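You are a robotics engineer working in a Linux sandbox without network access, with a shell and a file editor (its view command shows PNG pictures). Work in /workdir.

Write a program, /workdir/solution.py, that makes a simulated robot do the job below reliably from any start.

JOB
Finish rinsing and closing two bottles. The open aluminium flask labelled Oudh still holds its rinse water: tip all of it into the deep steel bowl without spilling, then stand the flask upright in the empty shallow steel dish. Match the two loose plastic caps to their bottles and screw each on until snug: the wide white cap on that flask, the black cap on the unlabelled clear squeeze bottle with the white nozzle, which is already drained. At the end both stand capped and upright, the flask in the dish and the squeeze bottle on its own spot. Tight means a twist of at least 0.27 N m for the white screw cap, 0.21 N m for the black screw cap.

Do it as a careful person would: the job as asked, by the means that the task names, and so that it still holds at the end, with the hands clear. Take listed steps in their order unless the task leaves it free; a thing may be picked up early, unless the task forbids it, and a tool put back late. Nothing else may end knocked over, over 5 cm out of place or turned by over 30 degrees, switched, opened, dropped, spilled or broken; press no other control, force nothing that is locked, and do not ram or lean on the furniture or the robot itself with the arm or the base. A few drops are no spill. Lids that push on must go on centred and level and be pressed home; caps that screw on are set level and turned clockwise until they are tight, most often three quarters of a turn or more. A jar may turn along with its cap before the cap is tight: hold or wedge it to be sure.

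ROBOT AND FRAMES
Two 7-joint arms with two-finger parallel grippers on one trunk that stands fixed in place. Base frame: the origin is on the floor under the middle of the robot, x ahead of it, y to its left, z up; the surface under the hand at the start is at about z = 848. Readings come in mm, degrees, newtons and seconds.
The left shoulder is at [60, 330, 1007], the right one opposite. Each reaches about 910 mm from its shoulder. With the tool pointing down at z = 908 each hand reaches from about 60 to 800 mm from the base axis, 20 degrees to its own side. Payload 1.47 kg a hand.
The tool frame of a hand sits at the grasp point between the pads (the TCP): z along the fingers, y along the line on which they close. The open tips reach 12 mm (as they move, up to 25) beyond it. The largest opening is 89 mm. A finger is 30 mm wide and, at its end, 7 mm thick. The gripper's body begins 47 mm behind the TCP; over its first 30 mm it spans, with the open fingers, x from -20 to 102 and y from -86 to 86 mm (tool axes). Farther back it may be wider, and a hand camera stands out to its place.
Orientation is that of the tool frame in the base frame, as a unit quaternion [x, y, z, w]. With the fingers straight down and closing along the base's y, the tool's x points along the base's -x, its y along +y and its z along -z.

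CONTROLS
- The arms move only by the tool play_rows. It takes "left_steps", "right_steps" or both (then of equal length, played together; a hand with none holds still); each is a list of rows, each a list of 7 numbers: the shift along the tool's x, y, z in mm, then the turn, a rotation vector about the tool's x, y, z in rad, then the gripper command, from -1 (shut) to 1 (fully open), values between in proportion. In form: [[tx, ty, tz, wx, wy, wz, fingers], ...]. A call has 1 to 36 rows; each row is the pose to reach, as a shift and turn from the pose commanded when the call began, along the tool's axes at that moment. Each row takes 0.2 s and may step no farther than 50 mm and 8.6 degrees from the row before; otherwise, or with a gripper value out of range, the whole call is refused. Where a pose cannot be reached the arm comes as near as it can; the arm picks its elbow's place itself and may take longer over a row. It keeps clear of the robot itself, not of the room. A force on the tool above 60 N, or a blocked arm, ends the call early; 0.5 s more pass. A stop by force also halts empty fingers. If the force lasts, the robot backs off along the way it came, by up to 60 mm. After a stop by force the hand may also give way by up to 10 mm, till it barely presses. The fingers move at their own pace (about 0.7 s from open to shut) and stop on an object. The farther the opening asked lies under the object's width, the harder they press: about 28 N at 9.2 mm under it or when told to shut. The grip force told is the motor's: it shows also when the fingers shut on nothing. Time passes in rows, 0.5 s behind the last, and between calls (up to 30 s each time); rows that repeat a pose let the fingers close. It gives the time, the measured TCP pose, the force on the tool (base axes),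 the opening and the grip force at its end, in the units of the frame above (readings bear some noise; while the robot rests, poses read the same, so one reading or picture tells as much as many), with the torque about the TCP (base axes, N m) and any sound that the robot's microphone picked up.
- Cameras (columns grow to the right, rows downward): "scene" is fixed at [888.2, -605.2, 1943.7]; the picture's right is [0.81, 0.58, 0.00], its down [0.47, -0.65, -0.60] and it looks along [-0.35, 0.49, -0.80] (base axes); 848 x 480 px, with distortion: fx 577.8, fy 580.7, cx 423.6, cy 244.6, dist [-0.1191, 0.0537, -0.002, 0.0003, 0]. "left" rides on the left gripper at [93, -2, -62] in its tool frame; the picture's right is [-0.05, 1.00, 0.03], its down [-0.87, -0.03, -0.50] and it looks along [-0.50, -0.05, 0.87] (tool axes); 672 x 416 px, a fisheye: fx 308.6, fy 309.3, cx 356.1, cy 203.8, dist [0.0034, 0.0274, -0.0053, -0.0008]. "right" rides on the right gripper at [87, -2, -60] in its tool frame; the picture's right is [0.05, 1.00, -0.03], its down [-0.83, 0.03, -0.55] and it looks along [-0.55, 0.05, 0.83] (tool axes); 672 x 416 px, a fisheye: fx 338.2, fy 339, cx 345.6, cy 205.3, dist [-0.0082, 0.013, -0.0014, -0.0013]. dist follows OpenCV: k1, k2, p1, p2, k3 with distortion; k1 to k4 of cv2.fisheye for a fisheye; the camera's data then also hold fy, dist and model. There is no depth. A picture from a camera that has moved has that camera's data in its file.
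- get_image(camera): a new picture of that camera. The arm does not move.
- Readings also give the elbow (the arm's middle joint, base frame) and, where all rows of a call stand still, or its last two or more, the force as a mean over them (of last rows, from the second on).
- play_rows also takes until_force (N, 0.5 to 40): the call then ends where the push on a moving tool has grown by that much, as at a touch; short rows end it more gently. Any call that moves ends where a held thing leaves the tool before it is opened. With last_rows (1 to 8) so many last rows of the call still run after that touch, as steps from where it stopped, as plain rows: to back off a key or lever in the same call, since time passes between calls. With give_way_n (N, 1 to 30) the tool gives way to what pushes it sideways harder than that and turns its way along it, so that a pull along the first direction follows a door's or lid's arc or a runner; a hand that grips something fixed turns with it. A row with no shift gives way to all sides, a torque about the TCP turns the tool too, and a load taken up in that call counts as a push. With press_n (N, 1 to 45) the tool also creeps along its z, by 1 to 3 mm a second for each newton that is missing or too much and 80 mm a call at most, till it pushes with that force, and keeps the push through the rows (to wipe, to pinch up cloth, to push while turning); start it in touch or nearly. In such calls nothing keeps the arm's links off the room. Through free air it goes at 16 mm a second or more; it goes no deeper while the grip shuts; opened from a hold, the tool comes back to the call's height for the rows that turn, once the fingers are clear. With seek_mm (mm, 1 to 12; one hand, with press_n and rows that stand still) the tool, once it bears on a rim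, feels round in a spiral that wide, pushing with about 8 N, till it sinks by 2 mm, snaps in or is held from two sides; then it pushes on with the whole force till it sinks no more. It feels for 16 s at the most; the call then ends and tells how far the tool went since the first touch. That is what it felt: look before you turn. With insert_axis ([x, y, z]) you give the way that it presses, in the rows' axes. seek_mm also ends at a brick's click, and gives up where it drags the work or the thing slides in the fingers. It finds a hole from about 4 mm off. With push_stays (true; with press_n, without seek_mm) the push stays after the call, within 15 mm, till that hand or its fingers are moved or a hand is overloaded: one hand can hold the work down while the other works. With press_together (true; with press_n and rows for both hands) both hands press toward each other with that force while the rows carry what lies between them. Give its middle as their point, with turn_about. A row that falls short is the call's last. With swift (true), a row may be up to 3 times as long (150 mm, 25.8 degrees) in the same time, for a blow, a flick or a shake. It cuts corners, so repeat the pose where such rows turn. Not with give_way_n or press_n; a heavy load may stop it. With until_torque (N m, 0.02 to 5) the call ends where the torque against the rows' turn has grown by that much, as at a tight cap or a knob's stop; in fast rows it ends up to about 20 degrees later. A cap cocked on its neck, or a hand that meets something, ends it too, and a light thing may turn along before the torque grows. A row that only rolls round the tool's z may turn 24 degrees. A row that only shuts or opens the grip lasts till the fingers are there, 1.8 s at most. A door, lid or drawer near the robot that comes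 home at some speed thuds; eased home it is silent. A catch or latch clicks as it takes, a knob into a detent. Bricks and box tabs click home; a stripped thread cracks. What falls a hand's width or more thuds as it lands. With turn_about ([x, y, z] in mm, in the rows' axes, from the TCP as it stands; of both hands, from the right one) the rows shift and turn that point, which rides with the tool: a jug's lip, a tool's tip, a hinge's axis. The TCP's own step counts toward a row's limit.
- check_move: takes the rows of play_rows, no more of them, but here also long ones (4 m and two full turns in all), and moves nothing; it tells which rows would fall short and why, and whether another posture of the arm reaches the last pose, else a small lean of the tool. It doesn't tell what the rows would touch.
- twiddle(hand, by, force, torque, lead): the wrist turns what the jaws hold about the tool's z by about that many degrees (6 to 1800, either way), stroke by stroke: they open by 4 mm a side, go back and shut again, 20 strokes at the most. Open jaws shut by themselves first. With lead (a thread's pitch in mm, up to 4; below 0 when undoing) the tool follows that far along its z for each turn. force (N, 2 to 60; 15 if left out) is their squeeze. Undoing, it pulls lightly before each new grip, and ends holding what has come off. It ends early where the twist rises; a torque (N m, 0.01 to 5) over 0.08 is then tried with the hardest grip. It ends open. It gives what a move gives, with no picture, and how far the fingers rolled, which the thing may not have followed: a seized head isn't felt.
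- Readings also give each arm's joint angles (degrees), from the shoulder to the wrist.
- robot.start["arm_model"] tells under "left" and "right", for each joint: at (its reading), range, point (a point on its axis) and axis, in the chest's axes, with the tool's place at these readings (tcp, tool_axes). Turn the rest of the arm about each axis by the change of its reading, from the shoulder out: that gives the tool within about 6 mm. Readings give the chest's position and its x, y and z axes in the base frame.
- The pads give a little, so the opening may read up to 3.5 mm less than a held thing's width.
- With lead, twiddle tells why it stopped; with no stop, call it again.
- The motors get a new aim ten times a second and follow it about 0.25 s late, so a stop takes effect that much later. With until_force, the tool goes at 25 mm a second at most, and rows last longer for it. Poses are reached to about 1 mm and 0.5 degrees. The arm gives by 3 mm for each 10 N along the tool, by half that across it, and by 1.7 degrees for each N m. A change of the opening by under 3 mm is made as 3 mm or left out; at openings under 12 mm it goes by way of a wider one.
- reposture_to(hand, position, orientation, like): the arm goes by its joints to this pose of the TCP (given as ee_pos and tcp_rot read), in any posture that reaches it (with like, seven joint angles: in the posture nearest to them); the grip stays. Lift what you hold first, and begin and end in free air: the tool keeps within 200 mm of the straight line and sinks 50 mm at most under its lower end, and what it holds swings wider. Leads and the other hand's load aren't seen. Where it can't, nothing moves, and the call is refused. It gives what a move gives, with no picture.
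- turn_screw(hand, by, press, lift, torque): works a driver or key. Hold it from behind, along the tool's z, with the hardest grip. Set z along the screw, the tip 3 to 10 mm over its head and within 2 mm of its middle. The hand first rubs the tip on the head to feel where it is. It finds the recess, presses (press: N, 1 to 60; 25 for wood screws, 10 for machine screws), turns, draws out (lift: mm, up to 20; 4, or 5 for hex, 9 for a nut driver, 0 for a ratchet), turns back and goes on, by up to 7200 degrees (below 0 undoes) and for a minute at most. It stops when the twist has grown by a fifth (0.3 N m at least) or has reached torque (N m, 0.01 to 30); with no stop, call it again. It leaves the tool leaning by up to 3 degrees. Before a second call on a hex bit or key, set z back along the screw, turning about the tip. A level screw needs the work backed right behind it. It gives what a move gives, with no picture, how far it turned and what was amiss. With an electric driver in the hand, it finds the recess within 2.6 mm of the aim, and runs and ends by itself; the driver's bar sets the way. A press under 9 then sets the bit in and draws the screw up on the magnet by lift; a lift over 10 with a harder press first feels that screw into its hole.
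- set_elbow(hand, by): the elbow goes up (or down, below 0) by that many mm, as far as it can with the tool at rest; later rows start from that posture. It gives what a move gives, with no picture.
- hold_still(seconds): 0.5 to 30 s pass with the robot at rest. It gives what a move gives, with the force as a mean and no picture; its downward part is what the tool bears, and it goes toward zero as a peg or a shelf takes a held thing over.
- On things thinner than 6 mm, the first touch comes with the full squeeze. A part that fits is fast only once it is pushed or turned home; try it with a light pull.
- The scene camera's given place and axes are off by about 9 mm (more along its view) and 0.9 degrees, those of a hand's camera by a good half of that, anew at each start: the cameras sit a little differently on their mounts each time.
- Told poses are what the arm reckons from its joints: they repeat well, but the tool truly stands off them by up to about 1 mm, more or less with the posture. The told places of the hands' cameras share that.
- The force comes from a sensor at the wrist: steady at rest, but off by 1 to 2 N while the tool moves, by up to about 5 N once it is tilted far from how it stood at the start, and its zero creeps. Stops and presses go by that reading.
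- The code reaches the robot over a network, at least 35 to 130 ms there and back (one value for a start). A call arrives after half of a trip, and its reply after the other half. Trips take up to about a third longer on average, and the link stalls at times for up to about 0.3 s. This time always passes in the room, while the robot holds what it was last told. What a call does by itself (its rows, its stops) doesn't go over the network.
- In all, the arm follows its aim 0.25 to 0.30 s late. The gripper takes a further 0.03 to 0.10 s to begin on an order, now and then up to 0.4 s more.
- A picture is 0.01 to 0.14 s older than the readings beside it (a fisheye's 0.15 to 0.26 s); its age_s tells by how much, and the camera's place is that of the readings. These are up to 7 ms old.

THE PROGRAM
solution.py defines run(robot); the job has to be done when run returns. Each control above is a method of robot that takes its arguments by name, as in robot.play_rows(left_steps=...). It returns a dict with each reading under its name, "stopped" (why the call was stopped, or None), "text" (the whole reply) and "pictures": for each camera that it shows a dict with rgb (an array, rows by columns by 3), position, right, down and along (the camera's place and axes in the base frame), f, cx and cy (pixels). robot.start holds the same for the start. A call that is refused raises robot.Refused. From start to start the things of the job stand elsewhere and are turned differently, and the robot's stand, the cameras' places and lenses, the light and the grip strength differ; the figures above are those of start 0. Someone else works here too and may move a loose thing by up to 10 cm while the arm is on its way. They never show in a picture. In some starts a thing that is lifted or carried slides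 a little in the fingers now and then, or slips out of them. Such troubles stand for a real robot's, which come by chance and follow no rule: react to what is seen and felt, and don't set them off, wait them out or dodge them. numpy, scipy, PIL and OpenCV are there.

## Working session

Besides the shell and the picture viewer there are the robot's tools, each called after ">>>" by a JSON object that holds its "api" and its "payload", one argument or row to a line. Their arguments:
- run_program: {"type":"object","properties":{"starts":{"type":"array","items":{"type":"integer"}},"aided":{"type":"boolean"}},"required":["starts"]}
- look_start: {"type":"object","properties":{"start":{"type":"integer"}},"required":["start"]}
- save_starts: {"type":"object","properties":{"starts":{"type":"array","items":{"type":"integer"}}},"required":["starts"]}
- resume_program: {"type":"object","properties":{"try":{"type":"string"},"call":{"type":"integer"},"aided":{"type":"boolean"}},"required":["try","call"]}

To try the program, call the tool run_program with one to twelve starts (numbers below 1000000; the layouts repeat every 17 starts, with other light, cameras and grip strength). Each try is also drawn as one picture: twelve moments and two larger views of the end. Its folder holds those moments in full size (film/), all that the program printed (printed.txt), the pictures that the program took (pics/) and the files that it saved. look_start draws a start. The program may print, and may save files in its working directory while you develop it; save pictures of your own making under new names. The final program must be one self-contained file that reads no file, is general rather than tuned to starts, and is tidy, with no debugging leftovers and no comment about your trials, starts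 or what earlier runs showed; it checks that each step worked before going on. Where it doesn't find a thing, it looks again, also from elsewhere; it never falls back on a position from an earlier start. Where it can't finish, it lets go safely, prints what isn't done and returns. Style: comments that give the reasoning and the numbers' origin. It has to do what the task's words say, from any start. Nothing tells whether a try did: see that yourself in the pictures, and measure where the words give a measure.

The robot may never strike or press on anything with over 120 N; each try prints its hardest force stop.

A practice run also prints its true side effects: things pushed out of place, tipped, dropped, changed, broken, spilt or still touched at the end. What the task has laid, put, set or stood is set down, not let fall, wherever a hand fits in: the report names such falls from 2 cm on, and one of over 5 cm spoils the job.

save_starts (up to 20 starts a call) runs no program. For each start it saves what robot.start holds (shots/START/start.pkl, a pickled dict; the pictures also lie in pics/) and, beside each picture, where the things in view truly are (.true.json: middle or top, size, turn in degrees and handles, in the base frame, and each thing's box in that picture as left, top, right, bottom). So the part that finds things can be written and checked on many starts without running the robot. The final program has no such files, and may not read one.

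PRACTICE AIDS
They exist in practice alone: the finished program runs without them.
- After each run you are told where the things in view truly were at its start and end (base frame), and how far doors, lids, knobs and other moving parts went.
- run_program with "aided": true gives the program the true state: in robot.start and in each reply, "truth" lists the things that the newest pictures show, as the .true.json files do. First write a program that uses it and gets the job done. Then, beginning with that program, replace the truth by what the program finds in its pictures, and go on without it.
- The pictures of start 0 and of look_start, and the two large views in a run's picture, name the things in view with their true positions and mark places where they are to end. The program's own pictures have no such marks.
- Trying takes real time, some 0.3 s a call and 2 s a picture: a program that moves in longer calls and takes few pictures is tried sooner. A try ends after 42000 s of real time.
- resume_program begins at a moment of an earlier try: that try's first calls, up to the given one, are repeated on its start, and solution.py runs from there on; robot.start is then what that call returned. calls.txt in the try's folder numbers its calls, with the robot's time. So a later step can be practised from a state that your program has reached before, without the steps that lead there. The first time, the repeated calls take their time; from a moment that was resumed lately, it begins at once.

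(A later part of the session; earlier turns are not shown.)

```bash
cd /workdir && cat src/p5_arm.py src/p6_plan.py
```

```text
def hand_balls(gap):
    """Balls (x, y, z, radius; tool axes) that fill out a hand, its camera and its wrist; the pads' come first."""
    face, tip = gap / 2, fingertip(gap)
    pads = [(x, face + 4, tip - z, 7.5) for x in (-8, 8) for z in (7, 22, 37)]
    links = [(0, face + 14, tip - 48, 14), (0, min(face + 36, 72), tip - 68, 16), (0, min(face + 30, 68), -72, 17)]
    body = [(0, 12, -68, 22), (0, 36, -68, 22), (0, 22, -100, 35), (0, 18, -135, 39), (-36, 10, -90, 18), (-36, 10, -110, 18)]
    paired = [(x, side * y, z, r) for x, y, z, r in pads + links + body for side in (-1, 1)]
    camera = [(93, 0, -77, 24), (72, 0, -100, 14), (52, 0, -116, 14)]
    return np.array(paired + camera + [(0, 0, -z, 45) for z in (170, 215, 260)], float)


PAD_BALLS = 12


class Arm:
    """Kinematics of one arm from the model that the robot tells; it works on many postures (radians) at once."""

    def __init__(self, start, hand):
        model = start["arm_model"][hand]
        origin, chest = np.array(start["chest position"]), np.array(start["chest axes"])
        self.side = SIDE[hand]
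        self.zero = np.radians(model["at"])
        self.limits = np.radians(model["range"]).T
        self.points = np.array(model["point"]) @ chest + origin
        self.hinges = np.array(model["axis"]) @ chest
        self.hinges /= np.linalg.norm(self.hinges, axis=1, keepdims=True)
        self.skew = np.array([np.cross(np.eye(3), hinge) for hinge in self.hinges])
        self.tcp = np.array(model["tcp"]) @ chest + origin
        self.axes = Rotation.from_matrix((np.array(model["tool_axes"]) @ chest).T).as_matrix()
        self.shoulder = self.points[1]
        self.length = sum(np.linalg.norm(self.points[3] - self.points[j]) for j in (1, 5))

    def forward(self, joints):
        """TCP, tool axes, and a point and the direction of each joint's axis."""
        rotation, shift = np.tile(np.eye(3), (len(joints), 1, 1)), np.zeros((len(joints), 3))
        points, hinges = [], []
        for j, change in enumerate((joints - self.zero).T[..., None, None]):
            points.append(rotation @ self.points[j] + shift)
            hinges.append(rotation @ self.hinges[j])
            skew = self.skew[j]
            rotation = rotation @ (np.eye(3) + np.sin(change) * skew + (1 - np.cos(change)) * (skew @ skew))
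            shift = points[-1] - rotation @ self.points[j]
        return rotation @ self.tcp + shift, rotation @ self.axes, np.stack(points, 1), np.stack(hinges, 1)

    def solve(self, joints, poses, rounds, upright=0):
        """Postures for these poses by damped least squares, and which of them get there.

        With upright, the spare freedom is used to keep the elbow over the arm (third joint at zero).
        """
        wanted = tool_axes(poses)
        for count in range(rounds + 1):
            tcp, axes, points, hinges = self.forward(joints)
            rest = Rotation.from_matrix(wanted @ axes.transpose(0, 2, 1)).as_rotvec()
            # 300 mm, about the length of hand and wrist, weigh as much as one radian.
            error = np.hstack([(poses[:, :3] - tcp) / 300, rest, -upright * joints[:, 2:3]])
            if count == rounds:
                return joints, np.linalg.norm(error[:, :6], axis=1) < 1 / 300
            slopes = np.dstack([np.cross(hinges, tcp[:, None] - points) / 300, hinges, np.zeros((len(joints), 7))])
            slopes[:, 2, 6] = upright
            step = (slopes @ np.linalg.solve(slopes.transpose(0, 2, 1) @ slopes + 1e-3 * np.eye(7), error[..., None]))[..., 0]
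            joints = np.clip(joints + step / np.maximum(1, np.abs(step).max(1, keepdims=True) / 0.5), *self.limits)

    def postures(self, poses):
        """All postures with the elbow up that reach these poses, and the number of the pose for each."""
        wrists = np.radians(list(itertools.product((-120, 0, 120), (-50, 70), (-110, 110))))
        numbers = np.repeat(np.arange(len(poses)), len(wrists))
        seeds = np.hstack([np.tile(np.radians([25, 10, 0, 110]), (len(numbers), 1)), np.tile(wrists, (len(poses), 1))])
        joints, reached = self.solve(seeds, poses[numbers], 22, upright=0.3)
        joints, numbers = joints[reached], numbers[reached]
        distinct = np.unique(np.c_[numbers, np.rint(joints[:, 4:] / 0.8)], axis=0, return_index=True)[1]
        return joints[distinct], numbers[distinct]

    def balls(self, joints, tool_balls):
        """Middles and radii of the tool's balls and of the arm's, the shoulder's end last."""
        tcp, axes, points, hinges = self.forward(joints)
        elbow, wrist = points[:, 3], points[:, 5]
        back = hinges[:, 4] * np.sign(((elbow - wrist) * hinges[:, 4]).sum(1, keepdims=True))
        # The forearm bends round the wrist on one side, and the elbow's motor stands out on the same side.
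        forearm = ((0, 0), (0, 55), (75, 72), (145, 35), (200, 0), (265, 0), (325, 0))
        arm = [wrist + along * back + aside * self.side * hinges[:, 5] for along, aside in forearm]
        arm += [elbow, elbow + 65 * self.side * hinges[:, 3], (elbow + self.shoulder) / 2]
        middles = np.hstack([tcp[:, None] + tool_balls[:, :3] @ axes.transpose(0, 2, 1), np.stack(arm, 1)])
        # The robot places its elbow itself, up to 10 degrees from where it is foreseen: hence 14 mm more.
        return middles, np.r_[tool_balls[:, 3], 14 + np.array([56, 48, 32, 48, 48, 52, 55, 58, 56, 60])]

    def strain(self, joints):
        """Cost of being near a joint's end, the arm's full stretch or the wrist's singular posture, and of an elbow swung out."""
        margin = np.degrees(np.minimum(joints - self.limits[0], self.limits[1] - joints).min(1))
        slack = self.length - np.linalg.norm(self.forward(joints)[2][:, 5] - self.shoulder, axis=1)
        elbow, wrist = np.degrees(np.abs(joints[:, [2, 5]])).T
        return 2 * np.exp(-margin / 5) + 3 * np.exp(-slack / 8) + 2 * np.exp(-wrist / 9) + (elbow / 60) ** 2


@dataclass(frozen=True)
class Kind:
    """A thing's measures in mm, taken from its pictures and from the opening that the fingers read on it."""

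    tiers: tuple  # radius and top of the upright cylinders that enclose it
    width: float = 0  # the opening on it
    grip: tuple = ()  # the height at which the tool's z meets its axis, and how far beyond the TCP that is
    balls: tuple = ()  # height and radius of the balls that stand for it when it is carried
    seat: float = 0  # of a bottle: the height of its cap's rim where the thread begins
    tight: float = 0  # of a cap: the twist asked, N m


KINDS = {
    "flask": Kind(((29, 90), (18, 131)), 55.7, (54, 7), ((22, 30), (50, 29), (75, 29), (112, 18)), seat=114),
    "bottle": Kind(((23, 76), (13, 108)), 43.9, (51, 7), ((17, 24), (55, 24), (95, 14)), seat=84),
    "white cap": Kind(((17, 16),), 33.1, (8, 19), ((10, 15),), tight=0.27),
    "black cap": Kind(((13, 26),), 26.1, (9, 19), ((12, 14),), tight=0.21),
    "bowl": Kind(((58, 65),)),
    "dish": Kind(((50, 17),)),
}
CAP_OF = {"flask": "white cap", "bottle": "black cap"}
LIP_HEIGHT, LIP_RADIUS = 123, 13
DISH_FLOOR = 4
STROKE = 80
SIDE_PITCHES = (58, 67, 76, 85)


def opening_for(name):
    """Bottles are met with open fingers; round a cap 12 mm a side will do, which keeps the knuckles in."""
    return OPEN if name in CAP_OF else KINDS[name].width + 24


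def close_view(grip, name):
    """The pose near a grip from which the camera shows the thing and its surroundings, the hand still above them."""
    return shifted(grip, 125 * UP - 70 * heading(grip[AZIMUTH]) if name in CAP_OF else 70 * UP)


def between(first, last, count):
    return np.linspace(first, last, count + 1)[1:]


def outside(sideways, above):
    """Distance from an upright prism, given that from its wall and that from its top."""
    return np.hypot(np.maximum(sideways, 0), np.maximum(above, 0)) + np.minimum(np.maximum(sideways, above), 0)


class Terrain:
    """Distances from the block and from the things that are no part of the job."""

    def __init__(self, room, feet):
        self.room = room
        # At this height a hand may sink by 50 mm and roll its camera under, and still passes over the squeeze bottle.
        self.travel_z = room.cloth_z + 250
        step, xy = room.grid.step, room.grid.xy
        self.from_block = step * (ndimage.distance_transform_edt(~room.block) - ndimage.distance_transform_edt(room.block))
        rises = room.rises.copy()
        for name, foot in feet.items():
            rises[apart(xy, foot) < KINDS[name].tiers[0][0] + 18] = 0
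        self.from_clutter = step * ndimage.distance_transform_edt(rises == 0)
        self.from_edge = step * ndimage.distance_transform_edt(np.pad(room.table | room.block, 1))[1:-1, 1:-1]
        self.voxel = 2 * step
        tops = ndimage.maximum_filter(np.where(rises > 0, room.ground + rises, 0), 2)[::2, ::2]
        filled = room.table_z + self.voxel * np.arange(60) < tops[..., None]
        filled[0, 0, 0] = True
        self.field = self.voxel * (ndimage.distance_transform_edt(~filled) - 0.5)

    def clutter(self, points):
        index = np.rint((points - np.r_[self.room.grid.low, self.room.table_z]) / self.voxel).astype(int)
        return self.field[tuple(np.moveaxis(np.clip(index, 0, np.array(self.field.shape) - 1), -1, 0))]

    def ground(self, points):
        """Distance from the table and the block, whose cloth hangs out 15 mm beyond the outline of its top."""
        z = points[..., 2]
        return np.minimum(z - self.room.table_z, outside(self.room.cell(self.from_block, points) - 15, z - self.room.cloth_z))


@dataclass
class Way:
    """One way for a hand: where it ends, what it costs so far, and its legs as (name, poses, postures)."""

    hand: str
    pose: np.ndarray
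    joints: np.ndarray
    cost: float = 0.0
    legs: tuple = ()
    offset: np.ndarray = None  # from the TCP to the foot of the gripped thing, in load axes

    def leg(self, name):
        return next(poses for key, poses, _ in self.legs if key == name)

    def postures(self, name):
        return next(joints for key, _, joints in self.legs if key == name)

    def holding_at(self, foot, azimuth):
        """The pose that has the gripped thing upright on this foot."""
        return pose_at(foot - turn("z", azimuth) @ self.offset, azimuth, self.pose[PITCH])


def cheapest(ways, count):
    return sorted(ways, key=lambda way: way.cost)[:count]


@dataclass
class Planner:
    """Lays out a hand's moves leg by leg, trying many ways at once and keeping those with most room."""

    arms: dict
    terrain: Terrain
    feet: dict
    bodies: dict  # for each hand, the balls that the other hand has to keep clear of

    def moved(self, name, foot):
        return replace(self, feet={**self.feet, name: foot})

    def beside(self, hand, joints, gap):
        """The planner for the other hand while this one is in any of these postures."""
        middles, radii = self.arms[hand].balls(joints, hand_balls(gap))
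        return replace(self, bodies={**self.bodies, hand: (middles.reshape(-1, 3), np.tile(radii, len(joints)))})

    def crowding(self, hand, middles, radii, skip):
        """Cost of what is near these balls (one set of them a row); infinite where they touch."""
        # The pads are meant to come close to the ground, so they count as 15 mm higher.
        raised = middles + 15 * UP * (np.arange(len(radii)) < PAD_BALLS)[:, None]
        room = (self.terrain.ground(raised) - radii).min(1) + 4
        for name, foot in self.feet.items():
            if name not in skip:
                sideways, height = apart(middles, foot), middles[..., 2] - foot[2]
                for radius, top in KINDS[name].tiers:
                    room = np.minimum(room, (outside(sideways - radius, height - top) - radii).min(1))
        others, other_radii = self.bodies[OTHER[hand]]
        gaps = (cdist(middles.reshape(-1, 3), others) - other_radii).min(1).reshape(len(middles), -1) - radii
        # The hand stays 170 mm ahead of the base axis, clear of the arms' feet and the post between them.
        room = np.minimum.reduce([room, gaps.min(1), (middles[..., 0] - radii)[:, :len(hand_balls(0))].min(1) - 170])
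        # The clutter's heights are estimates that err on the high side, so they only weigh and never forbid.
        clutter = (self.terrain.clutter(middles) - radii).min(1)
        return np.where(room > 2, 3 * np.exp(-np.maximum(room, 0) / 9), np.inf) + 3 * np.exp(-clutter / 12).clip(max=30)

    def extend(self, ways, leg, routes, gap, load=None, skip=()):
        """Continue each way by each of its routes (poses and their own cost); drop what is out of reach or blocked."""
        longer = []
        for hand, arm in self.arms.items():
            options = [(way, *route) for way in ways if way.hand == hand for route in routes(way)]
            if not options:
                continue
            poses = np.array([route for _, route, _ in options])
            joints = np.repeat([[way.joints] for way, _, _ in options], poses.shape[1] + 1, axis=1)
            worst, alive = np.zeros(len(options)), np.arange(len(options))
            for step in range(poses.shape[1]):
                before, pose = joints[alive, step], poses[alive, step]
                after, reached = arm.solve(before, pose, 4)
                middles, radii = arm.balls(after, hand_balls(gap))
                if load:
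                    heights, sizes = np.array(KINDS[load].balls).T
                    local = np.array([options[i][0].offset for i in alive])[:, None] + heights[:, None] * UP
                    middles = np.hstack([middles, pose[:, None, :3] + local @ load_axes(pose).transpose(0, 2, 1)])
                    radii = np.r_[radii, sizes]
                # A joint that has to swing far from one pose to the next is passing a singularity.
                swing = np.degrees(np.abs(after - before).max(1))
                cost = self.crowding(hand, middles, radii, (load, *skip)) + arm.strain(after) + (swing / 42) ** 4
                joints[alive, step + 1], worst[alive] = after, np.maximum(worst[alive], cost)
                alive = alive[reached & np.isfinite(cost) & (swing < 50)]
                if not len(alive):
                    break
            for i in alive:
                way, route, cost = options[i]
                longer.append(replace(way, pose=route[-1], joints=joints[i, -1], cost=way.cost + cost + worst[i],
                                      legs=way.legs + ((leg, route, joints[i, 1:]),)))
        return cheapest(longer, len(longer))

    def openings(self, hands, poses):
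        """Ways that begin at any of these poses, in any posture."""
        return [Way(hand, poses[number], joints) for hand in hands for joints, number in zip(*self.arms[hand].postures(poses))]

    def grips(self, hands, name, pitches):
        """Ways down to a thing, ending with the fingers round it."""
        height, depth = KINDS[name].grip
        poses = np.array([pose_at(self.feet[name] + height * UP, azimuth, pitch)
                          for azimuth in range(-180, 180, 12) for pitch in pitches])
        poses[:, :3] -= depth * tool_axes(poses)[..., 2]
        ways = []
        # The posture is chosen at the grip, where it matters most, and followed back up from there.
        for way in self.extend(self.openings(hands, poses), "grip", lambda way: [([way.pose], 0)], opening_for(name), skip=[name]):
            ways.append(replace(way, offset=turn("z", -way.pose[AZIMUTH]) @ (self.feet[name] - way.pose[:3])))
        risen = self.leave(ways, name, "approach")
        return [replace(way, pose=way.leg("grip")[0], joints=way.postures("grip")[0]) for way in risen]

    def leave(self, ways, name, leg="leave", skip=()):
        """Take the open hand off a thing: to where its camera shows all of it, then to travel height."""
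        def routes(way):
            close = close_view(way.pose, name)
            inward = heading(bearing(self.arms[way.hand].shoulder - close[:3]))
            # The arm reaches less far when it is high.
            for back in (0, 80, 160):
                high = shifted(close, back * inward + UP * max(self.terrain.travel_z - close[2], 0))
                yield np.vstack([between(way.pose, close, 4), between(close, high, 4)]), back / 1000

        best = {}
        for way in self.extend(ways, leg, routes, opening_for(name), skip=[name, *skip]):
            best.setdefault(tuple(map(id, way.legs[:-1])), way)
        return list(best.values())

    def carry(self, ways, name, foot, clearance, count=30):
        """Lift a thing and take it upright to at least this far over a foot; lower and less turned is better."""
        width = KINDS[name].width

        def lifts(way):
            return [(between(way.pose, shifted(way.pose, UP * rise), 2), rise / 400) for rise in (35, 75, 120, 170, 230)]

        def crossings(way):
            for change in range(-120, 121, 15):
                poses = between(way.pose, way.holding_at(foot + clearance * UP, way.pose[AZIMUTH] + change), 8)
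                # What height is still missing is gained in the first five eighths of the way.
                poses[:, 2] = way.pose[2] + max(poses[-1, 2] - way.pose[2], 0) * np.minimum(np.arange(1, 9) / 5, 1)
                yield poses, abs(change) / 500

        lifted = self.extend(cheapest(ways, count), "lift", lifts, width, skip=[name])
        return self.extend(lifted, "cross", crossings, width, load=name)

    def lower(self, ways, name, foot, skip=()):
        """Take a carried thing straight down onto a foot."""
        def routes(way):
            return [(between(way.pose, way.holding_at(foot, way.pose[AZIMUTH]), 3), 0)]
        return self.extend(ways, "lower", routes, KINDS[name].width, skip=[name, *skip])

    def place(self, ways, name, foot, count=30):
        """Carry a thing to a foot, set it down and leave it."""
        return self.leave(self.lower(self.carry(ways, name, foot, 45, count), name, foot), name)

    def pour(self, ways):
        """Carry the flask over the bowl and tip it about its lip; the ways end upright again."""
        rim = self.feet["bowl"] + KINDS["bowl"].tiers[0][1] * UP
        # The lip is held 15 mm off the bowl's middle, on the side that is farthest from the block.
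        sides = rim + 15 * heading(np.arange(0, 360, 15))
        aim = sides[np.argmax(self.terrain.ground(rim + 4 * (sides - rim)))]
        # The flask's shoulder slopes by 30 degrees, so the last water leaves at 120; 135 makes sure of it.
        tilts = np.arange(15, 136, 15.0)

        def routes(way):
            # Turning about the vertical while tipping lets the wrist stay clear of the block and of its own limits.
            for swing, drift, (height, rise) in itertools.product(range(-90, 91, 20), range(-90, 91, 30),
                                                                  ((28, 25), (50, 25), (70, 30))):
                # A steep hand has its camera near the flask's axis, in the stream's way if it tips sideways.
                if 20 < abs(swing) <= way.pose[PITCH] + 15:
                    poses = np.tile(way.pose, (len(tilts), 1))
                    poses[:, TILT], poses[:, SWING] = tilts, swing
                    poses[:, AZIMUTH] += drift * (tilts / tilts[-1]) ** 1.5
                    # The lip comes down as the body swings clear of the rim, and rises again for the camera's sake.
                    level = height + (153 - height) * np.cos(np.radians(tilts)).clip(0) ** 1.4 + rise * (tilts / 30 - 3.5).clip(0)
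                    # The stream arcs forward, so the lip stays 8 mm short.
                    lip = aim + level[:, None] * UP - 8 * heading(poses[:, AZIMUTH] - swing)
                    poses[:, :3] = lip - load_axes(poses) @ (way.offset + LIP_HEIGHT * UP + LIP_RADIUS * heading(-swing))
                    yield poses, (height - 28) / 50 + abs(drift) / 400

        over = one_each(self.carry(ways, "flask", aim, 28), 50)
        tipped = self.extend(over, "tip", routes, KINDS["flask"].width, load="flask")
        return one_each([replace(way, pose=way.leg("cross")[-1], joints=way.postures("cross")[-1]) for way in tipped], 12)

    def screw(self, ways, bottle):
        """Carry a cap onto its bottle and make one clockwise stroke, with room for the fingers to open."""
        cap, seat = CAP_OF[bottle], self.feet[bottle] + KINDS[bottle].seat * UP
        seated = self.lower(one_each(self.carry(ways, cap, seat, 45, 4), 60), cap, seat, skip=[bottle])

        def routes(way):
            return [(between(way.pose, way.pose - STROKE * np.eye(7)[AZIMUTH], 5), 0)]
        return self.extend(seated, "stroke", routes, KINDS[cap].width + 10, skip=[bottle, cap])

    def lookouts(self, hands, targets):
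        """Poses at travel height from which the camera has a free view of these points."""
        middle = targets.mean(0)
        poses = np.array([pose_at(middle, azimuth, pitch) for azimuth in range(-180, 180, 20) for pitch in (35, 50, 62, 72)])
        place, along = (tool_axes(poses) @ vector for vector in ((90, 0, -61), (-0.5, 0, 0.87)))
        distance = (middle[2] - self.terrain.travel_z - place[:, 2]) / along[:, 2]
        poses[:, :3] -= place + distance[:, None] * along

        def routes(way):
            camera = way.pose[:3] + tool_axes(way.pose) @ (90, 0, -61)
            sight = np.linspace(targets, camera, 25)[1:].reshape(-1, 3)
            others, radii = self.bodies[OTHER[way.hand]]
            hidden = (cdist(sight, others) < radii).any(1) | (self.terrain.ground(sight) < 0)
            return [([way.pose], 4 * hidden.reshape(24, -1).any(0).mean() + abs(way.pose[PITCH] - 55) / 60)]
        return self.extend(self.openings(hands, poses), "look", routes, OPEN)

    def free_spots(self, name, count):
        """Feet with much room round them, on the table or the block, near the middle of both arms' reach."""
        terrain, room = self.terrain, self.terrain.room
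        free = np.minimum.reduce([terrain.from_clutter, terrain.from_edge, np.abs(terrain.from_block - 30) - 20]
                                 + [apart(room.grid.xy, foot) - KINDS[other].tiers[0][0] for other, foot in self.feet.items()
                                    if other != name])
        cost = np.where(free > 60, 3 * np.exp(-free / 45) + apart(room.grid.xy, np.array([480, 0])) / 300, np.inf)
        spots = []
        while len(spots) < count and np.isfinite(cost.min()):
            spots.append(room.grid.at(room.ground)[np.unravel_index(cost.argmin(), cost.shape)])
            cost[apart(room.grid.xy, spots[-1]) < 70] = np.inf
        return spots

    def shift(self, name, foot):
        """Ways to pick a thing up and stand it on another foot. A cap that is far off is taken with the hand leaning."""
        return self.place(self.grips(HANDS, name, SIDE_PITCHES if name in CAP_OF else (0, 12, 24, 36)), name, foot, 12)

    def closing_here(self, bottle):
        """Cost and ways for one hand to hold a bottle where it stands while the other fetches its cap and screws."""
        cap, pairs = CAP_OF[bottle], [(np.inf, None, None)]
        for hand in HANDS:
            if self.screw(self.grips([OTHER[hand]], cap, [0])[:2], bottle):
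                for hold in self.grips([hand], bottle, [84])[:5]:
                    beside = self.beside(hand, hold.joints[None], KINDS[bottle].width)
                    for way in beside.screw(beside.grips([OTHER[hand]], cap, [0]), bottle)[:1]:
                        pairs.append((hold.cost + way.cost, hold, way))
        return min(pairs, key=lambda pair: pair[0])

    def arrangement(self, bottle):
        """What has to be moved where, if anything, so that a bottle can be closed with room to spare."""
        def choices(planner, name, count):
            yield 0, planner, {}
            for foot in planner.free_spots(name, count):
                for way in planner.shift(name, foot)[:1]:
                    # Each extra carry is a risk of its own; a bottle also has to be carried back.
                    yield (way.cost + 1.5) * (2 if name == bottle else 1), planner.moved(name, foot), {name: foot}

        least, best = np.inf, None
        for bottle_cost, planner, bottle_move in choices(self, bottle, 5):
            for cap_cost, both, cap_move in choices(planner, CAP_OF[bottle], 2):
                # Closing itself costs about 1.5 even in the open, since the two hands work so close together.
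                if bottle_cost + cap_cost + 1.5 >= least:
                    break
                cost = bottle_cost + cap_cost + both.closing_here(bottle)[0]
                if cost < least:
                    least, best = cost, {**bottle_move, **cap_move}
            if least < 4.5:
                break
        return best


def one_each(ways, count):
    """The cheapest ways, but only one for each attitude of the hand and its wrist."""
    kept = {}
    for way in cheapest(ways, len(ways)):
        kept.setdefault((way.hand, round(way.pose[AZIMUTH] / 15), way.pose[PITCH], *np.rint(way.joints[4:] / 1.5)), way)
    return list(kept.values())[:count]
```

```bash
cd /workdir && cat src/p7_rig.py src/p8_job.py; cat dev/dbg.py dev/build.sh dev/lg.sh dev/sub.py
```

```text
class Trouble(Exception):
    """Something is not as planned: the hands are cleared, and the step is planned anew."""


PARKED = {hand: pose_at((300, 400 * SIDE[hand], 1150), 0, 0) for hand in HANDS}

# Speeds as millimetres and degrees a row.
BRISK, CAREFUL, POURING, FEELING = (30, 7), (14, 4), (10, 2.2), (1.5, 1)


class Rig:
    """The robot's controls in terms of poses; every move is checked against the readings."""

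    def __init__(self, robot):
        self.robot, self.state = robot, robot.start
        self.arms = {hand: Arm(robot.start, hand) for hand in HANDS}
        self.mounts = dict.fromkeys(HANDS, np.zeros(6))
        self.openings = dict.fromkeys(HANDS, OPEN)
        self.poses = dict.fromkeys(HANDS)
        self.held = dict.fromkeys(HANDS)

    def call(self, control, **arguments):
        try:
            reply = getattr(self.robot, control)(**arguments)
        except self.robot.Refused as refusal:
            raise Trouble(f"{control} was refused: {refusal}") from None
        if "left_ee_pos" in reply:
            self.state = reply
        return reply

    def reading(self, hand, name):
        return np.array(self.state[f"{hand}_{name}"], float)

    def joints(self, hand):
        return np.radians(self.reading(hand, "joint angles"))

    def tool(self, hand):
        axes = Rotation.from_quat(self.reading(hand, "tcp_rot")).as_matrix()
        return self.reading(hand, "ee_pos"), axes, float(self.reading(hand, "finger_gap"))

    def body(self, hand):
        middles, radii = self.arms[hand].balls(self.joints(hand)[None], hand_balls(self.tool(hand)[2]))
        return middles[0], radii

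    def view(self, hand, picture=None):
        if picture is None:
            # A picture is up to 0.26 s older than the readings, so the arm has to be at rest for that long.
            self.call("hold_still", seconds=0.5)
            picture = self.call("get_image", camera=hand)["pictures"][hand]
        return View(picture, hand, self.tool(hand), self.mounts[hand], self.body(OTHER[hand]))

    def steps(self, hand, rows):
        """The argument for these shifts and turns, with the fingers as they were last told."""
        return {f"{hand}_steps": [[*map(float, row), 2 * self.openings[hand] / OPEN - 1] for row in rows]}

    def rows_to(self, hand, poses):
        tcp, axes, _ = self.tool(hand)
        return np.hstack([(poses[:, :3] - tcp) @ axes, Rotation.from_matrix(axes.T @ tool_axes(poses)).as_rotvec()])

    def play(self, hand, rows, **options):
        """Play rows, make sure that the load is still there, and tell why they were stopped, if they were."""
        stopped = self.call("play_rows", **self.steps(hand, rows), **options)["stopped"]
        self.poses[hand] = np.r_[self.reading(hand, "ee_pos"), self.poses[hand][3:]]
        name = self.held[hand]
        if name and abs(self.tool(hand)[2] - KINDS[name].width) > 3:
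            self.held[hand] = None
            raise Trouble(f"the {hand} hand does not hold the {name}: its opening reads {self.tool(hand)[2]:.0f} mm")
        return stopped

    def fingers(self, hand, opening, holding=None):
        self.openings[hand], self.held[hand] = opening, holding
        self.play(hand, np.zeros((2, 6)))

    def can_reach(self, hand, poses):
        return "fall short" not in self.call("check_move", **self.steps(hand, self.rows_to(hand, poses)))["text"]

    def move(self, hand, poses, speed, **options):
        """Go through these poses, easing in and out. With a force to feel for, tell whether it was met."""
        poses = np.vstack([self.poses[hand], poses])
        fine = np.vstack([poses[0]] + [between(a, b, 10) for a, b in zip(poses, poses[1:])])
        attitudes = Rotation.from_matrix(tool_axes(fine))
        lengths = np.maximum(np.linalg.norm(np.diff(fine[:, :3], axis=0), axis=1) / speed[0],
                             np.degrees((attitudes[1:] * attitudes[:-1].inv()).magnitude()) / speed[1])
        marks = np.r_[0, np.cumsum(lengths + 1e-6)]
        # A call takes 36 rows, and easing adds two.
        calls = math.ceil(marks[-1] / 34)
        count = math.ceil(marks[-1] / calls) + 2
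        progress = np.cumsum(np.minimum.reduce([np.arange(1, count + 1), np.arange(count, 0, -1), np.full(count, 3)]))
        for number in range(calls):
            at = (number + progress / progress[-1]) * marks[-1] / calls
            part = np.stack([np.interp(at, marks, column) for column in fine.T], 1)
            try:
                stopped = self.play(hand, self.rows_to(hand, part), **options)
            finally:
                rests = np.linalg.norm(self.rows_to(hand, part) * (1, 1, 1, 100, 100, 100), axis=1)
                self.poses[hand][3:] = part[-1 if rests[-1] < 5 else rests.argmin(), 3:]
            if stopped and options:
                return True
            if stopped or rests[-1] > 5:
                raise Trouble(f"the {hand} hand did not arrive: {stopped or 'it fell short'}")
        return False

    def travel(self, hand, pose, joints=None):
        """Go by the joints from one pose at travel height to another."""
        if joints is None:
            postures = self.arms[hand].postures(pose[None])[0]
            joints = postures[np.argmin(self.arms[hand].strain(postures) + np.abs(postures[:, 4]))]
        orientation = Rotation.from_matrix(tool_axes(pose)).as_quat()
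        reply = self.call("reposture_to", hand=hand, position=pose[:3].tolist(), orientation=orientation.tolist(),
                          like=np.degrees(joints).tolist())
        if reply["stopped"] or np.linalg.norm(self.reading(hand, "ee_pos") - pose[:3]) > 5:
            raise Trouble(f"the {hand} arm did not arrive: {reply['stopped']}")
        self.poses[hand] = pose.copy()

    def park(self, hand):
        if np.linalg.norm(self.reading(hand, "ee_pos") - PARKED[hand][:3]) > 5:
            self.travel(hand, PARKED[hand])


# The left hand's first looks (x, y, z, azimuth, pitch); the right hand's are their mirror images.
SURVEY = ((430, 170, 1060, -90, 20), (380, 60, 1060, 0, 35), (520, 120, 1080, -20, 65), (730, 90, 1060, -25, 40),
          (600, 80, 1060, 60, 20), (640, 230, 1060, -80, 45), (720, 390, 1060, -10, 15), (470, 440, 1080, -25, 50))


class Job:
    def __init__(self, robot):
        self.rig = Rig(robot)
        self.terrain = None
        self.feet = {}
        self.offsets = {}
        self.emptied = False
        self.capped = set()

    def planner(self):
        return Planner(self.rig.arms, self.terrain, dict(self.feet), {hand: self.rig.body(hand) for hand in HANDS})

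    def here(self, hand):
        """The way that begins where the hand is."""
        return [Way(hand, self.rig.poses[hand], self.rig.joints(hand), offset=self.offsets.get(hand))]

    def survey(self):
        rig = self.rig
        views = [rig.view(hand, rig.robot.start["pictures"][hand]) for hand in HANDS]
        rig.park("right")
        for hand in HANDS:
            for x, y, z, azimuth, pitch in SURVEY:
                rig.travel(hand, pose_at((x, SIDE[hand] * y, z), SIDE[hand] * azimuth, pitch))
                views.append(rig.view(hand))
            rig.park(hand)
        rig.mounts, cloth_z, _ = calibrate(views)
        room = Room(views, cloth_z)
        cells = room.grid.at(room.ground)
        on_table = ndimage.binary_dilation(room.rises > 0, iterations=6) & ~room.block & (np.abs(cells[..., 1]) < 450)
        for name in KINDS:
            found = search(views, name, cells[room.block if name in ("bottle", "black cap") else on_table])
            self.feet[name] = found[0][0]
        self.terrain = Terrain(room, self.feet)

    def look(self, name, view):
        """Bring a thing's place up to date from this view, and tell how far off it was."""
        foot, clearness = refine([view], self.edges(name), self.feet[name])
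        if clearness < 0.4 or apart(foot, self.feet[name]) > 4:
            offsets = Grid(3, (-120, -120), (121, 121)).at(0).reshape(-1, 3)
            foot, clearness = search([view], name, self.feet[name] + offsets, edges=self.edges(name))[0]
        if clearness < 0.25:
            raise Trouble(f"the {name} is not to be seen near where it was")
        shift, self.feet[name] = foot - self.feet[name], foot
        return shift

    def edges(self, name):
        return EDGES[f"capped {name}" if name in self.capped else name]

    @staticmethod
    def best(ways, purpose):
        if not ways:
            raise Trouble(f"there is no free way to {purpose}")
        return ways[0]

    def take(self, way, name):
        """Go down to a thing, look at it once more, and grip it."""
        rig, hand = self.rig, way.hand
        grip, approach = way.leg("grip")[0], way.leg("approach")
        rig.travel(hand, approach[-1], way.postures("approach")[-1])
        rig.fingers(hand, opening_for(name))
        rig.move(hand, close_view(grip, name), BRISK)
        self.look(name, rig.view(hand))
        target = way.holding_at(self.feet[name], grip[AZIMUTH])
        if apart(target, grip) > 10:
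            raise Trouble(f"the {name} stands {apart(target, grip):.0f} mm from where it was")
        if name in CAP_OF:
            rig.move(hand, target, CAREFUL)
        else:
            # The fingertips feel for the ground, so that they get as much of the low cap as they can.
            rig.move(hand, shifted(target, 30 * UP), CAREFUL)
            rig.move(hand, shifted(target, 7 * UP), CAREFUL, until_force=3)
            if not rig.move(hand, shifted(target, -10 * UP), FEELING, until_force=2.5) or rig.poses[hand][2] > target[2] + 7:
                raise Trouble(f"the fingers did not come down beside the {name}")
            rig.move(hand, shifted(rig.poses[hand], 3 * UP), CAREFUL)
        rig.fingers(hand, 0, holding=name)
        offset = turn("z", -grip[AZIMUTH]) @ (self.feet[name] - rig.poses[hand][:3])
        # The jaws centre the thing between them.
        self.offsets[hand] = offset * (1, 0, 1)
        rig.view(hand)

    def carry(self, way):
        self.rig.move(way.hand, way.leg("lift"), CAREFUL)
        self.rig.view(way.hand)
        self.rig.move(way.hand, way.leg("cross"), CAREFUL)
        self.rig.view(way.hand)

    def let_go(self, hand, name):
        """Open the hand, take it off the thing, and see that the thing stands."""
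        rig = self.rig
        pose = rig.poses[hand]
        self.feet[name] = np.r_[(pose[:3] + load_axes(pose) @ self.offsets[hand])[:2], self.feet[name][2]]
        route = self.best(self.planner().leave(self.here(hand), name), f"leave the {name}").leg("leave")
        rig.fingers(hand, opening_for(name))
        rig.move(hand, close_view(pose, name), CAREFUL)
        view = rig.view(hand)
        rig.move(hand, route[-1], BRISK)
        self.look(name, view)

    def set_down(self, hand, name, foot):
        """Lower the held thing until it is felt to stand, and let go."""
        rig = self.rig
        target = self.here(hand)[0].holding_at(foot, rig.poses[hand][AZIMUTH])
        rig.move(hand, shifted(target, 20 * UP), CAREFUL)
        if not rig.move(hand, shifted(target, -12 * UP), FEELING, until_force=3):
            raise Trouble(f"the {name} found nothing to stand on")
        self.feet[name] = foot
        self.let_go(hand, name)

    def shift(self, name, foot):
        way = self.best(self.planner().shift(name, foot), f"move the {name}")
        self.take(way, name)
        self.carry(self.best(self.planner().place(self.here(way.hand), name, foot), f"carry the {name}"))
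        self.set_down(way.hand, name, foot)
        self.rig.park(way.hand)

    def in_dish(self):
        return self.feet["dish"] + DISH_FLOOR * UP

    def post_lookout(self, way, names):
        """Have the idle hand watch these things from where it is out of the other's way."""
        postures = np.vstack([joints[::-3] for _, _, joints in way.legs])
        planner = self.planner().beside(way.hand, postures, OPEN)
        rims = [self.feet[name] + KINDS[name].tiers[0][0] * heading(np.arange(0, 360, 45)) + KINDS[name].tiers[0][1] * UP
                for name in names]
        lookout = self.best(planner.lookouts([OTHER[way.hand]], np.vstack(rims)), "watch")
        self.rig.travel(lookout.hand, lookout.pose, lookout.joints)

    def empty_flask(self):
        rig, planner = self.rig, self.planner()
        ways = planner.place(planner.pour(planner.grips(HANDS, "flask", SIDE_PITCHES)), "flask", self.in_dish())
        way = self.best(ways, "empty the flask")
        hand = way.hand
        self.post_lookout(way, ["bowl", "dish"])
        self.take(way, "flask")
        self.look("bowl", rig.view(OTHER[hand]))
        for _ in range(3):
            planner = self.planner()
            way = self.best(planner.place(planner.pour(self.here(hand)), "flask", self.in_dish()), "pour")
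            self.carry(way)
            if np.linalg.norm(self.look("bowl", rig.view(OTHER[hand]))) < 6:
                break
        upright, tip = rig.poses[hand].copy(), way.leg("tip")
        if not rig.can_reach(hand, tip):
            raise Trouble("the arm cannot tip the flask that way")
        rig.move(hand, tip[:4], CAREFUL)
        rig.move(hand, tip[4:], POURING)
        rig.call("hold_still", seconds=4)
        rig.view(OTHER[hand])
        rig.view(hand)
        rig.move(hand, np.vstack([tip[::-1], upright]), CAREFUL)
        self.emptied = True
        for _ in range(3):
            self.carry(self.best(self.planner().place(self.here(hand), "flask", self.in_dish()), "the dish"))
            if np.linalg.norm(self.look("dish", rig.view(OTHER[hand]))) < 6:
                break
        self.set_down(hand, "flask", self.in_dish())
        for hand in HANDS:
            rig.park(hand)

    def seat_cap(self, hand, bottle):
        """Set the held cap on the neck and feel it down to where the thread begins."""
        rig = self.rig
        target = self.here(hand)[0].holding_at(self.feet[bottle] + KINDS[bottle].seat * UP, rig.poses[hand][AZIMUTH])
        rig.move(hand, shifted(target, 28 * UP), CAREFUL)
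        rig.view(hand)
        rig.view(OTHER[hand])
        rig.move(hand, shifted(target, -6 * UP), FEELING, until_force=3)
        for _ in range(4):
            # A cap that rests on the lip or the nozzle's shoulder is 8 mm or more too high.
            if rig.poses[hand][2] < target[2] + 4:
                return
            rig.play(hand, np.zeros((2, 6)), press_n=8, seek_mm=4)
        raise Trouble(f"the cap does not go onto the {bottle}")

    def twist(self, hand):
        return float(self.rig.call("hold_still", seconds=0.5)[f"{hand}_ft_torque"][2])

    def regrip(self, hand, cap, pose):
        """Open, go back to this pose and grip again. Tells the torque that the free hand reads."""
        rig = self.rig
        rig.fingers(hand, KINDS[cap].width + 10)
        rig.move(hand, pose, BRISK)
        zero = self.twist(hand)
        rig.fingers(hand, 0, holding=cap)
        return zero

    def tighten(self, hand, cap):
        rig = self.rig
        first = rig.poses[hand].copy()
        for _ in range(10):
            stopped = rig.move(hand, rig.poses[hand] - STROKE * np.eye(7)[AZIMUTH], CAREFUL, press_n=4, until_torque=0.2)
            zero = self.regrip(hand, cap, first)
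            if stopped:
                break
        for _ in range(12):
            rig.play(hand, np.radians([[0, 0, 0, 0, 0, 1]] * 2))
            rig.poses[hand][AZIMUTH] -= 1
            if self.twist(hand) - zero > 1.6 * KINDS[cap].tight:
                return
        raise Trouble(f"the {cap} does not get tight")

    def close(self, bottle):
        rig, cap = self.rig, CAP_OF[bottle]
        home = self.feet[bottle]
        moves = self.planner().arrangement(bottle)
        if moves is None:
            raise Trouble(f"there is no place where both hands can close the {bottle}")
        for name, foot in moves.items():
            self.shift(name, foot)
        _, hold, fetch = self.planner().closing_here(bottle)
        self.take(hold, bottle)
        pose = rig.poses[hold.hand]
        self.feet[bottle] = pose[:3] + load_axes(pose) @ self.offsets[hold.hand]
        hand = fetch.hand
        self.take(fetch, cap)
        self.carry(self.best(self.planner().screw(self.here(hand), bottle), f"carry the {cap}"))
        self.seat_cap(hand, bottle)
        self.tighten(hand, cap)
        self.capped.add(bottle)
        del self.feet[cap]
        rig.fingers(hand, KINDS[cap].width + 10)
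        rig.move(hand, self.best(self.planner().leave(self.here(hand), cap, skip=[bottle]), "leave the cap").leg("leave"), BRISK)
        rig.park(hand)
        rig.fingers(hand, OPEN)
        rig.view(hold.hand)
        self.let_go(hold.hand, bottle)
        rig.park(hold.hand)
        if bottle in moves:
            self.shift(bottle, home)


def run(robot):
    job = Job(robot)
    job.survey()
    job.empty_flask()
    job.close("flask")
    job.close("bottle")


# ---- development only ----
import pickle, traceback, time as _time
np.set_printoptions(precision=1, suppress=True, linewidth=220)
_log = open("log.txt", "w"); _views = []; _stack = []
def L(*a): print(*a, file=_log, flush=True)
_call = Rig.call
def _c(self, control, **k):
    try: r = _call(self, control, **k)
    except Trouble as e: L("   REFUSED", control, e); raise
    self.n = getattr(self, "n", 0) + 1
    h = k.get("hand") or k.get("camera") or ("left" if "left_steps" in k else "right" if "right_steps" in k else getattr(self, "lasthand", "left")); self.lasthand = h
    if control == "check_move": L("   ", self.n, "check", r["text"][:200]); return r
    if control == "get_image":
        for t in r.get("truth", []):
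            if t["name"] in ("aluminium flask", "white screw cap", "black screw cap", "plain plastic bottle", "steel wash bowl", "steel drip dish"):
                key = (t["centre"], t.get("tilt"), t.get("yaw")); seen = self.__dict__.setdefault("seen", {}).setdefault(t["name"], [])
                if not any(np.abs(np.subtract(k[0], key[0])).max() < 1.5 and abs(k[1] - key[1]) < 2 for k in seen): seen.append(key); L("        TRUE", t["name"], t["centre"], "foot", t.get("foot_top_z"), "yaw", t.get("yaw"), "tilt", t.get("tilt"))
        self.truth = r.get("truth"); return r
    if h in HANDS and "left_ee_pos" in r:
        R = Rotation.from_quat(r[h + "_tcp_rot"]).as_matrix()
        extra = {a: b for a, b in r.items() if not a.startswith(("left", "right", "chest", "text", "time", "stopped", "pictures", "truth"))}
        L("   ", self.n, "t%.0f" % r["time"], control[:6], h[0], np.array(r[h + "_ee_pos"]), "yaw %.1f" % (bearing(R[:, 1]) + 90), "F", r[h + "_wrist_force"], "T", r[h + "_ft_torque"], "g", r[h + "_finger_gap"], "q", np.round(r[h + "_joint angles"]).astype(int).tolist(),
          {a: b for a, b in k.items() if not a.endswith("steps") and a not in ("position", "orientation", "like", "hand", "seconds")} or "", (r["stopped"] or "")[:110], extra or "")
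    return r
Rig.call = _c
_vi = View.__init__
def _v(self, picture, hand, tool, mount, screens):
    _vi(self, picture, hand, tool, mount, screens)
    p = dict(picture); p["rgb"] = cv2.imencode(".png", np.asarray(p["rgb"], np.uint8))[1]
    self.number = len(_views); _views.append((p, hand, tool, mount, screens, getattr(_job[0].rig, "truth", None), dict(held=dict(_job[0].rig.held), where=list(_stack), feet=dict(_job[0].feet), capped=set(_job[0].capped), offsets=dict(getattr(_job[0], "offsets", getattr(_job[0], "loads", {})))))); L("      view", self.number, hand)
View.__init__ = _v
def _wrap(cls, name):
    f = getattr(cls, name)
    def g(self, *a, **k):
        def s(x):
            if isinstance(x, Way): return f"Way({x.hand} {x.cost:.1f} " + " | ".join(f"{n} {np.round(p[-1]).astype(int).tolist()} q{np.round(np.degrees(j[-1])).astype(int).tolist()}" for n, p, j in x.legs) + ")"
            if isinstance(x, View): return f"view{x.number}"
            return str(x)
        L(name, *map(s, a)); _stack.append(name)
        try: r = f(self, *a, **k)
        finally: _stack.pop()
        if r is not None: L("  ->", name, s(r))
        return r
    setattr(cls, name, g)
for _n, _f in list(vars(Job).items()):
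    if callable(_f) and not isinstance(_f, staticmethod) and _n not in ("__init__", "planner", "here", "edges", "in_dish", "twist", "turn_cap"): _wrap(Job, _n)
_wrap(Planner, "arrangement")
_refine = refine
def refine(views, edges, foot, *a, **k):
    r = _refine(views, edges, foot, *a, **k)
    if len(views) < 4 or r[1] > 0.4: L("        refine", [n for n, e in EDGES.items() if e is edges], foot, "->", r[0], "%.2f" % r[1])
    return r
_job = []; _ji = Job.__init__
def _j(self, robot): _job.append(self); _ji(self, robot)
Job.__init__ = _j
_run = run
def run(robot):
    t = _time.process_time()
    try: _run(robot)
    except Exception: e = traceback.format_exc(); L(e); print(e.strip().splitlines()[-1][-160:])
    finally:
        j = _job[0]; room = None
        if j.terrain: room = {k: v for k, v in j.terrain.room.__dict__.items() if k != "grid"}
        pickle.dump(dict(views=_views, mounts=j.rig.mounts, room=room, feet=j.feet, start={k: v for k, v in robot.start.items() if k != "pictures"}), open("dump.pkl", "wb"))
        print("robot %.0f s, cpu %.0f s" % (j.rig.state["time"], _time.process_time() - t))
#!/bin/bash
cd /workdir; cat src/p*.py > solution.py; [ "$1" = final ] || cat dev/dbg.py >> solution.py; python -c "import ast;ast.parse(open('/workdir/solution.py').read())"; wc -l solution.py
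#!/bin/bash
# lg.sh run from_pattern|-N count
f=/workdir/runs/$1/log.txt
flt() { grep -v "^regrip\|-> regrip\|^      view [0-9]\|^  File\|^    [a-zA-Z~^ ]*[~^]\|^Traceback" | sed -E 's/  +/ /g; s/, /,/g; s/stopped in //' | cut -c1-${W:-220}; }
if [[ "$2" == -* ]]; then awk '/^Traceback/{exit} 1' $f | flt | tail $2; else awk -v p="$2" '$0 ~ p {f=1} f' $f | flt | head -$3; fi
def sub(f,a,b):
    f='/workdir/src/'+f if '/' not in f else f
    s=open(f).read(); assert s.count(a)==1,(f,s.count(a),a); open(f,'w').write(s.replace(a,b))
def cut(f,a,b,new):
    f='/workdir/src/'+f if '/' not in f else f
    s=open(f).read(); i=s.index(a); j=s.index(b,i) if b else len(s); open(f,'w').write(s[:i]+new+s[j:])
```

```bash
cd /workdir && cat dev/off.py; ls dev runs; df -h /workdir | tail -1; free -m
```

```text
import sys,glob,json,pickle,time,os; sys.path.insert(0,'/workdir/dev')
import geo
src=''.join(open(f).read() for f in sorted(glob.glob('/workdir/src/p*.py')))
exec(compile(src,'all','exec'))
_dumps={}
def dump(run):
    if run not in _dumps: _dumps[run]=pickle.load(open(f'/workdir/runs/{run}/dump.pkl','rb'))
    return _dumps[run]
def dview(run,i,cal=True):
    D=dump(run); p,h,tool,mount,scr,truth=D['views'][i][:6]; p=dict(p); p['rgb']=cv2.imdecode(p['rgb'],1)
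    v=View(p,h,tool,D['mounts'][h] if cal else np.zeros(6),scr); v.truth={}
    for t in truth or []: v.truth.setdefault(t['name'],[]).append(t)
    v.note=D['views'][i][6:]; return v
def droom(run):
    R=Room.__new__(Room); R.__dict__=dict(dump(run)['room']); R.grid=Grid(4); return R
def dplanner(run,feet):
    D=dump(run); arms={h:Arm(D['start'],h) for h in HANDS}
    P=Planner(arms,Terrain(droom(run),feet),feet,{})
    for h in HANDS:
        q,_=arms[h].postures(PARKED[h][None]); q=q[np.argmin(np.abs(q[:,4]))]; P=P.beside(h,q[None],89)
    return P
def save(name,rgb): cv2.imwrite('/workdir/dev/'+name,np.ascontiguousarray(np.clip(rgb,0,255).astype(np.uint8)[...,::-1]))
def tile(ims,cols):
    ims=[np.dstack([i]*3) if i.ndim==2 else i for i in ims]
    while len(ims)%cols: ims.append(ims[0]*0)
    return np.vstack([np.hstack(ims[i:i+cols]) for i in range(0,len(ims),cols)])
np.set_printoptions(precision=2,suppress=True,linewidth=200)
def truths(s):
    T=geo.truth(s%17); f=T['aluminium flask']; b=T['plain plastic bottle']; zt=f['foot_top_z'][0]; a=np.radians(b['yaw']); 
    P=lambda t,z:np.array([*t['centre'][:2],z],float)
    d=dict(flask=P(f,zt),bowl=P(T['steel wash bowl'],zt),dish=P(T['steel drip dish'],zt),bottle=P(b,zt+130))
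    d['black']=d['bottle']+turn('z',b['yaw']-97)@[76,-41,0]; d['white']=d['flask']+turn('z',b['yaw']-97)@[-13,92,0]
    return d
def crop(v,p,size,out=200):
    # virtual pinhole look at p, upright
    d=p-v.place; D=np.linalg.norm(d); d/=D; r=np.cross(d,UP); r/=np.linalg.norm(r); u=np.cross(d,r)
    t=np.linspace(-size/2,size/2,out); P=p+t[None,:,None]*r+t[:,None,None]*u
    uv=v.project(P).astype(np.float32); return cv2.remap(v.rgb,uv[...,0],uv[...,1],cv2.INTER_CUBIC)
PARK={h:pose_at([300,SIDE[h]*400,1150],0,0) for h in HANDS}
def planner(s):
    R=Room.__new__(Room); R.__dict__=pickle.load(open(f'/workdir/dev/room{s}.pkl','rb')); R.grid=Grid(4); st=geo.start(s%17); arms={h:Arm(st,h) for h in HANDS}
    F=pickle.load(open(f'/workdir/dev/found{s}.pkl','rb')); feet={k:np.array(v[0][0] if isinstance(v,list) else v) for k,v in F.items()}
    P=Planner(arms,Terrain(R,feet),feet,{})
    for h in HANDS:
        q,_=arms[h].postures(PARK[h][None]); q=q[np.argmin(np.abs(q[:,4]))]; P=P.beside(h,q[None],89)
    return P
def show(w):
    print(' ',w.hand,'cost %.2f'%w.cost,' | '.join(f'{n} {np.round(p[-1]).astype(int).tolist()}' for n,p,j in w.legs)); print('      q',[np.round(np.degrees(j[-1])).astype(int).tolist() for n,p,j in w.legs if n in('grip','tip','lower','stroke')])

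def topmap(P,s=None,balls=(),sc=1.0):
    R=P.terrain.room; im=np.zeros(R.block.shape+(3,),np.float32); im[R.table]=(90,70,50); im[R.block]=(170,80,60)
    r=np.where(P.terrain.from_clutter==0,R.rises,0); col=cv2.applyColorMap(np.clip(r*1.3,0,255).astype(np.uint8),cv2.COLORMAP_JET)[...,::-1]
    im[r>0]=col[r>0]; im=cv2.resize(im,None,fx=4*sc,fy=4*sc,interpolation=cv2.INTER_NEAREST)
    px=lambda p:(int((p[1]-R.grid.low[1])*sc),int((p[0]-R.grid.low[0])*sc))
    for n,f in P.feet.items(): cv2.circle(im,px(f),int(KINDS[n].tiers[0][0]*sc),(255,255,255),1)
    if s is not None:
        for n,t in geo.truth(s%17).items():
            a=np.radians(t.get('yaw',0)); t={'size':[6,6,6],'centre':t.get('top',[0,0]),**t}; c=np.array(t['centre'][:2]); ex=np.array([np.cos(a),np.sin(a)])*t['size'][0]/2; ey=np.array([-np.sin(a),np.cos(a)])*t['size'][1]/2
            if n not in('aluminium flask','steel wash bowl','steel drip dish'): cv2.polylines(im,[np.array([px(c+i*ex+j*ey) for i,j in((1,1),(1,-1),(-1,-1),(-1,1))])],True,(255,0,255),1)
    for (c,r),colr in balls:
        m=np.zeros(im.shape[:2],np.uint8)
        for p,rr in zip(c.reshape(-1,3),np.tile(r,len(c.reshape(-1,3))//len(r))): cv2.circle(m,px(p),int(rr*sc),1,-1)
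        im[cv2.morphologyEx(m,cv2.MORPH_GRADIENT,np.ones((2,2)))>0]=colr
    return im[::-1,::-1]

def explain(P,w,name,loadlegs=('cross','tip')):
    for n,poses,J in w.legs:
        arm=P.arms[w.hand]; gap=opening_for(name) if n in('grip','approach','leave') else KINDS[name].width
        c,r=arm.balls(J,hand_balls(gap))
        if n in loadlegs:
            h,sz=np.array(KINDS[name].balls).T; c=np.hstack([c,poses[:,None,:3]+(w.offset+h[:,None]*UP)@load_axes(poses).transpose(0,2,1)]); r=np.r_[r,sz]
        g=(P.terrain.ground(c)-r); cl=P.terrain.clutter(c)-r
        th={k:min((outside(apart(c,f)-R,c[...,2]-f[2]-t)-r).min() for R,t in KINDS[k].tiers) for k,f in P.feet.items() if k!=name}; k=min(th,key=th.get)
        o,orr=P.bodies[OTHER[w.hand]]; ot=((cdist(c.reshape(-1,3),o)-orr).min(1).reshape(len(c),-1)-r).min()
        print('    %-8s ground %4.0f(b%d) clutter %4.0f(b%d) %s %4.0f other %4.0f strain %.2f'%(n,g.min(),g.min(0).argmin(),cl.min(),cl.min(0).argmin(),k,th[k],ot,arm.strain(J).max()),np.round(poses[-1]).astype(int),np.round(np.degrees(J[-1])).astype(int))
dev:
build.sh
cal0.pkl
cal1.pkl
cal11.pkl
cal13.pkl
cal2.pkl
cal3.pkl
cal4.pkl
cal7.pkl
com.py
dbg.py
e1.py
e10.py
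e2.py
e3.py
e4.py
e5.py
e6.py
e7.py
e8.py
e9.py
found0.pkl
found1.pkl
found11.pkl
found13.pkl
found2.pkl
found3.pkl
found4.pkl
found7.pkl
geo.py
kin.py
lg.sh
lib0.py
m.png
m2.png
mont.py
off.py
room0.pkl
room1.pkl
room11.pkl
room13.pkl
room2.pkl
room3.pkl
room4.pkl
room7.pkl
st.py
sub.py
t.py
vol0.npy
vol11.npy
vol2.npy
vol4.npy

runs:
003_start3
004_start3
005_start3
006_start3
007_start0
008_start0
009_start0
010_start0
011_start0
011_start1
011_start2
011_start3
011_start5
011_start7
011_start8
012_start8
013_start0
013_start1
013_start11
013_start13
013_start2
013_start3
013_start4
013_start7
014_start1
014_start3
015_start1
015_start3
016_start0
016_start2
016_start4
016_start5
016_start6
016_start7
016_start8
016_start9
017_start0
017_start10
017_start11
017_start12
017_start13
017_start14
017_start15
017_start16
017_start4
017_start6
/dev/vda        252G  2.5G   79G   3% /
               total        used        free      shared  buff/cache   available
Mem:            3984         319        3381          13         504        3665
Swap:              0           0           0
```

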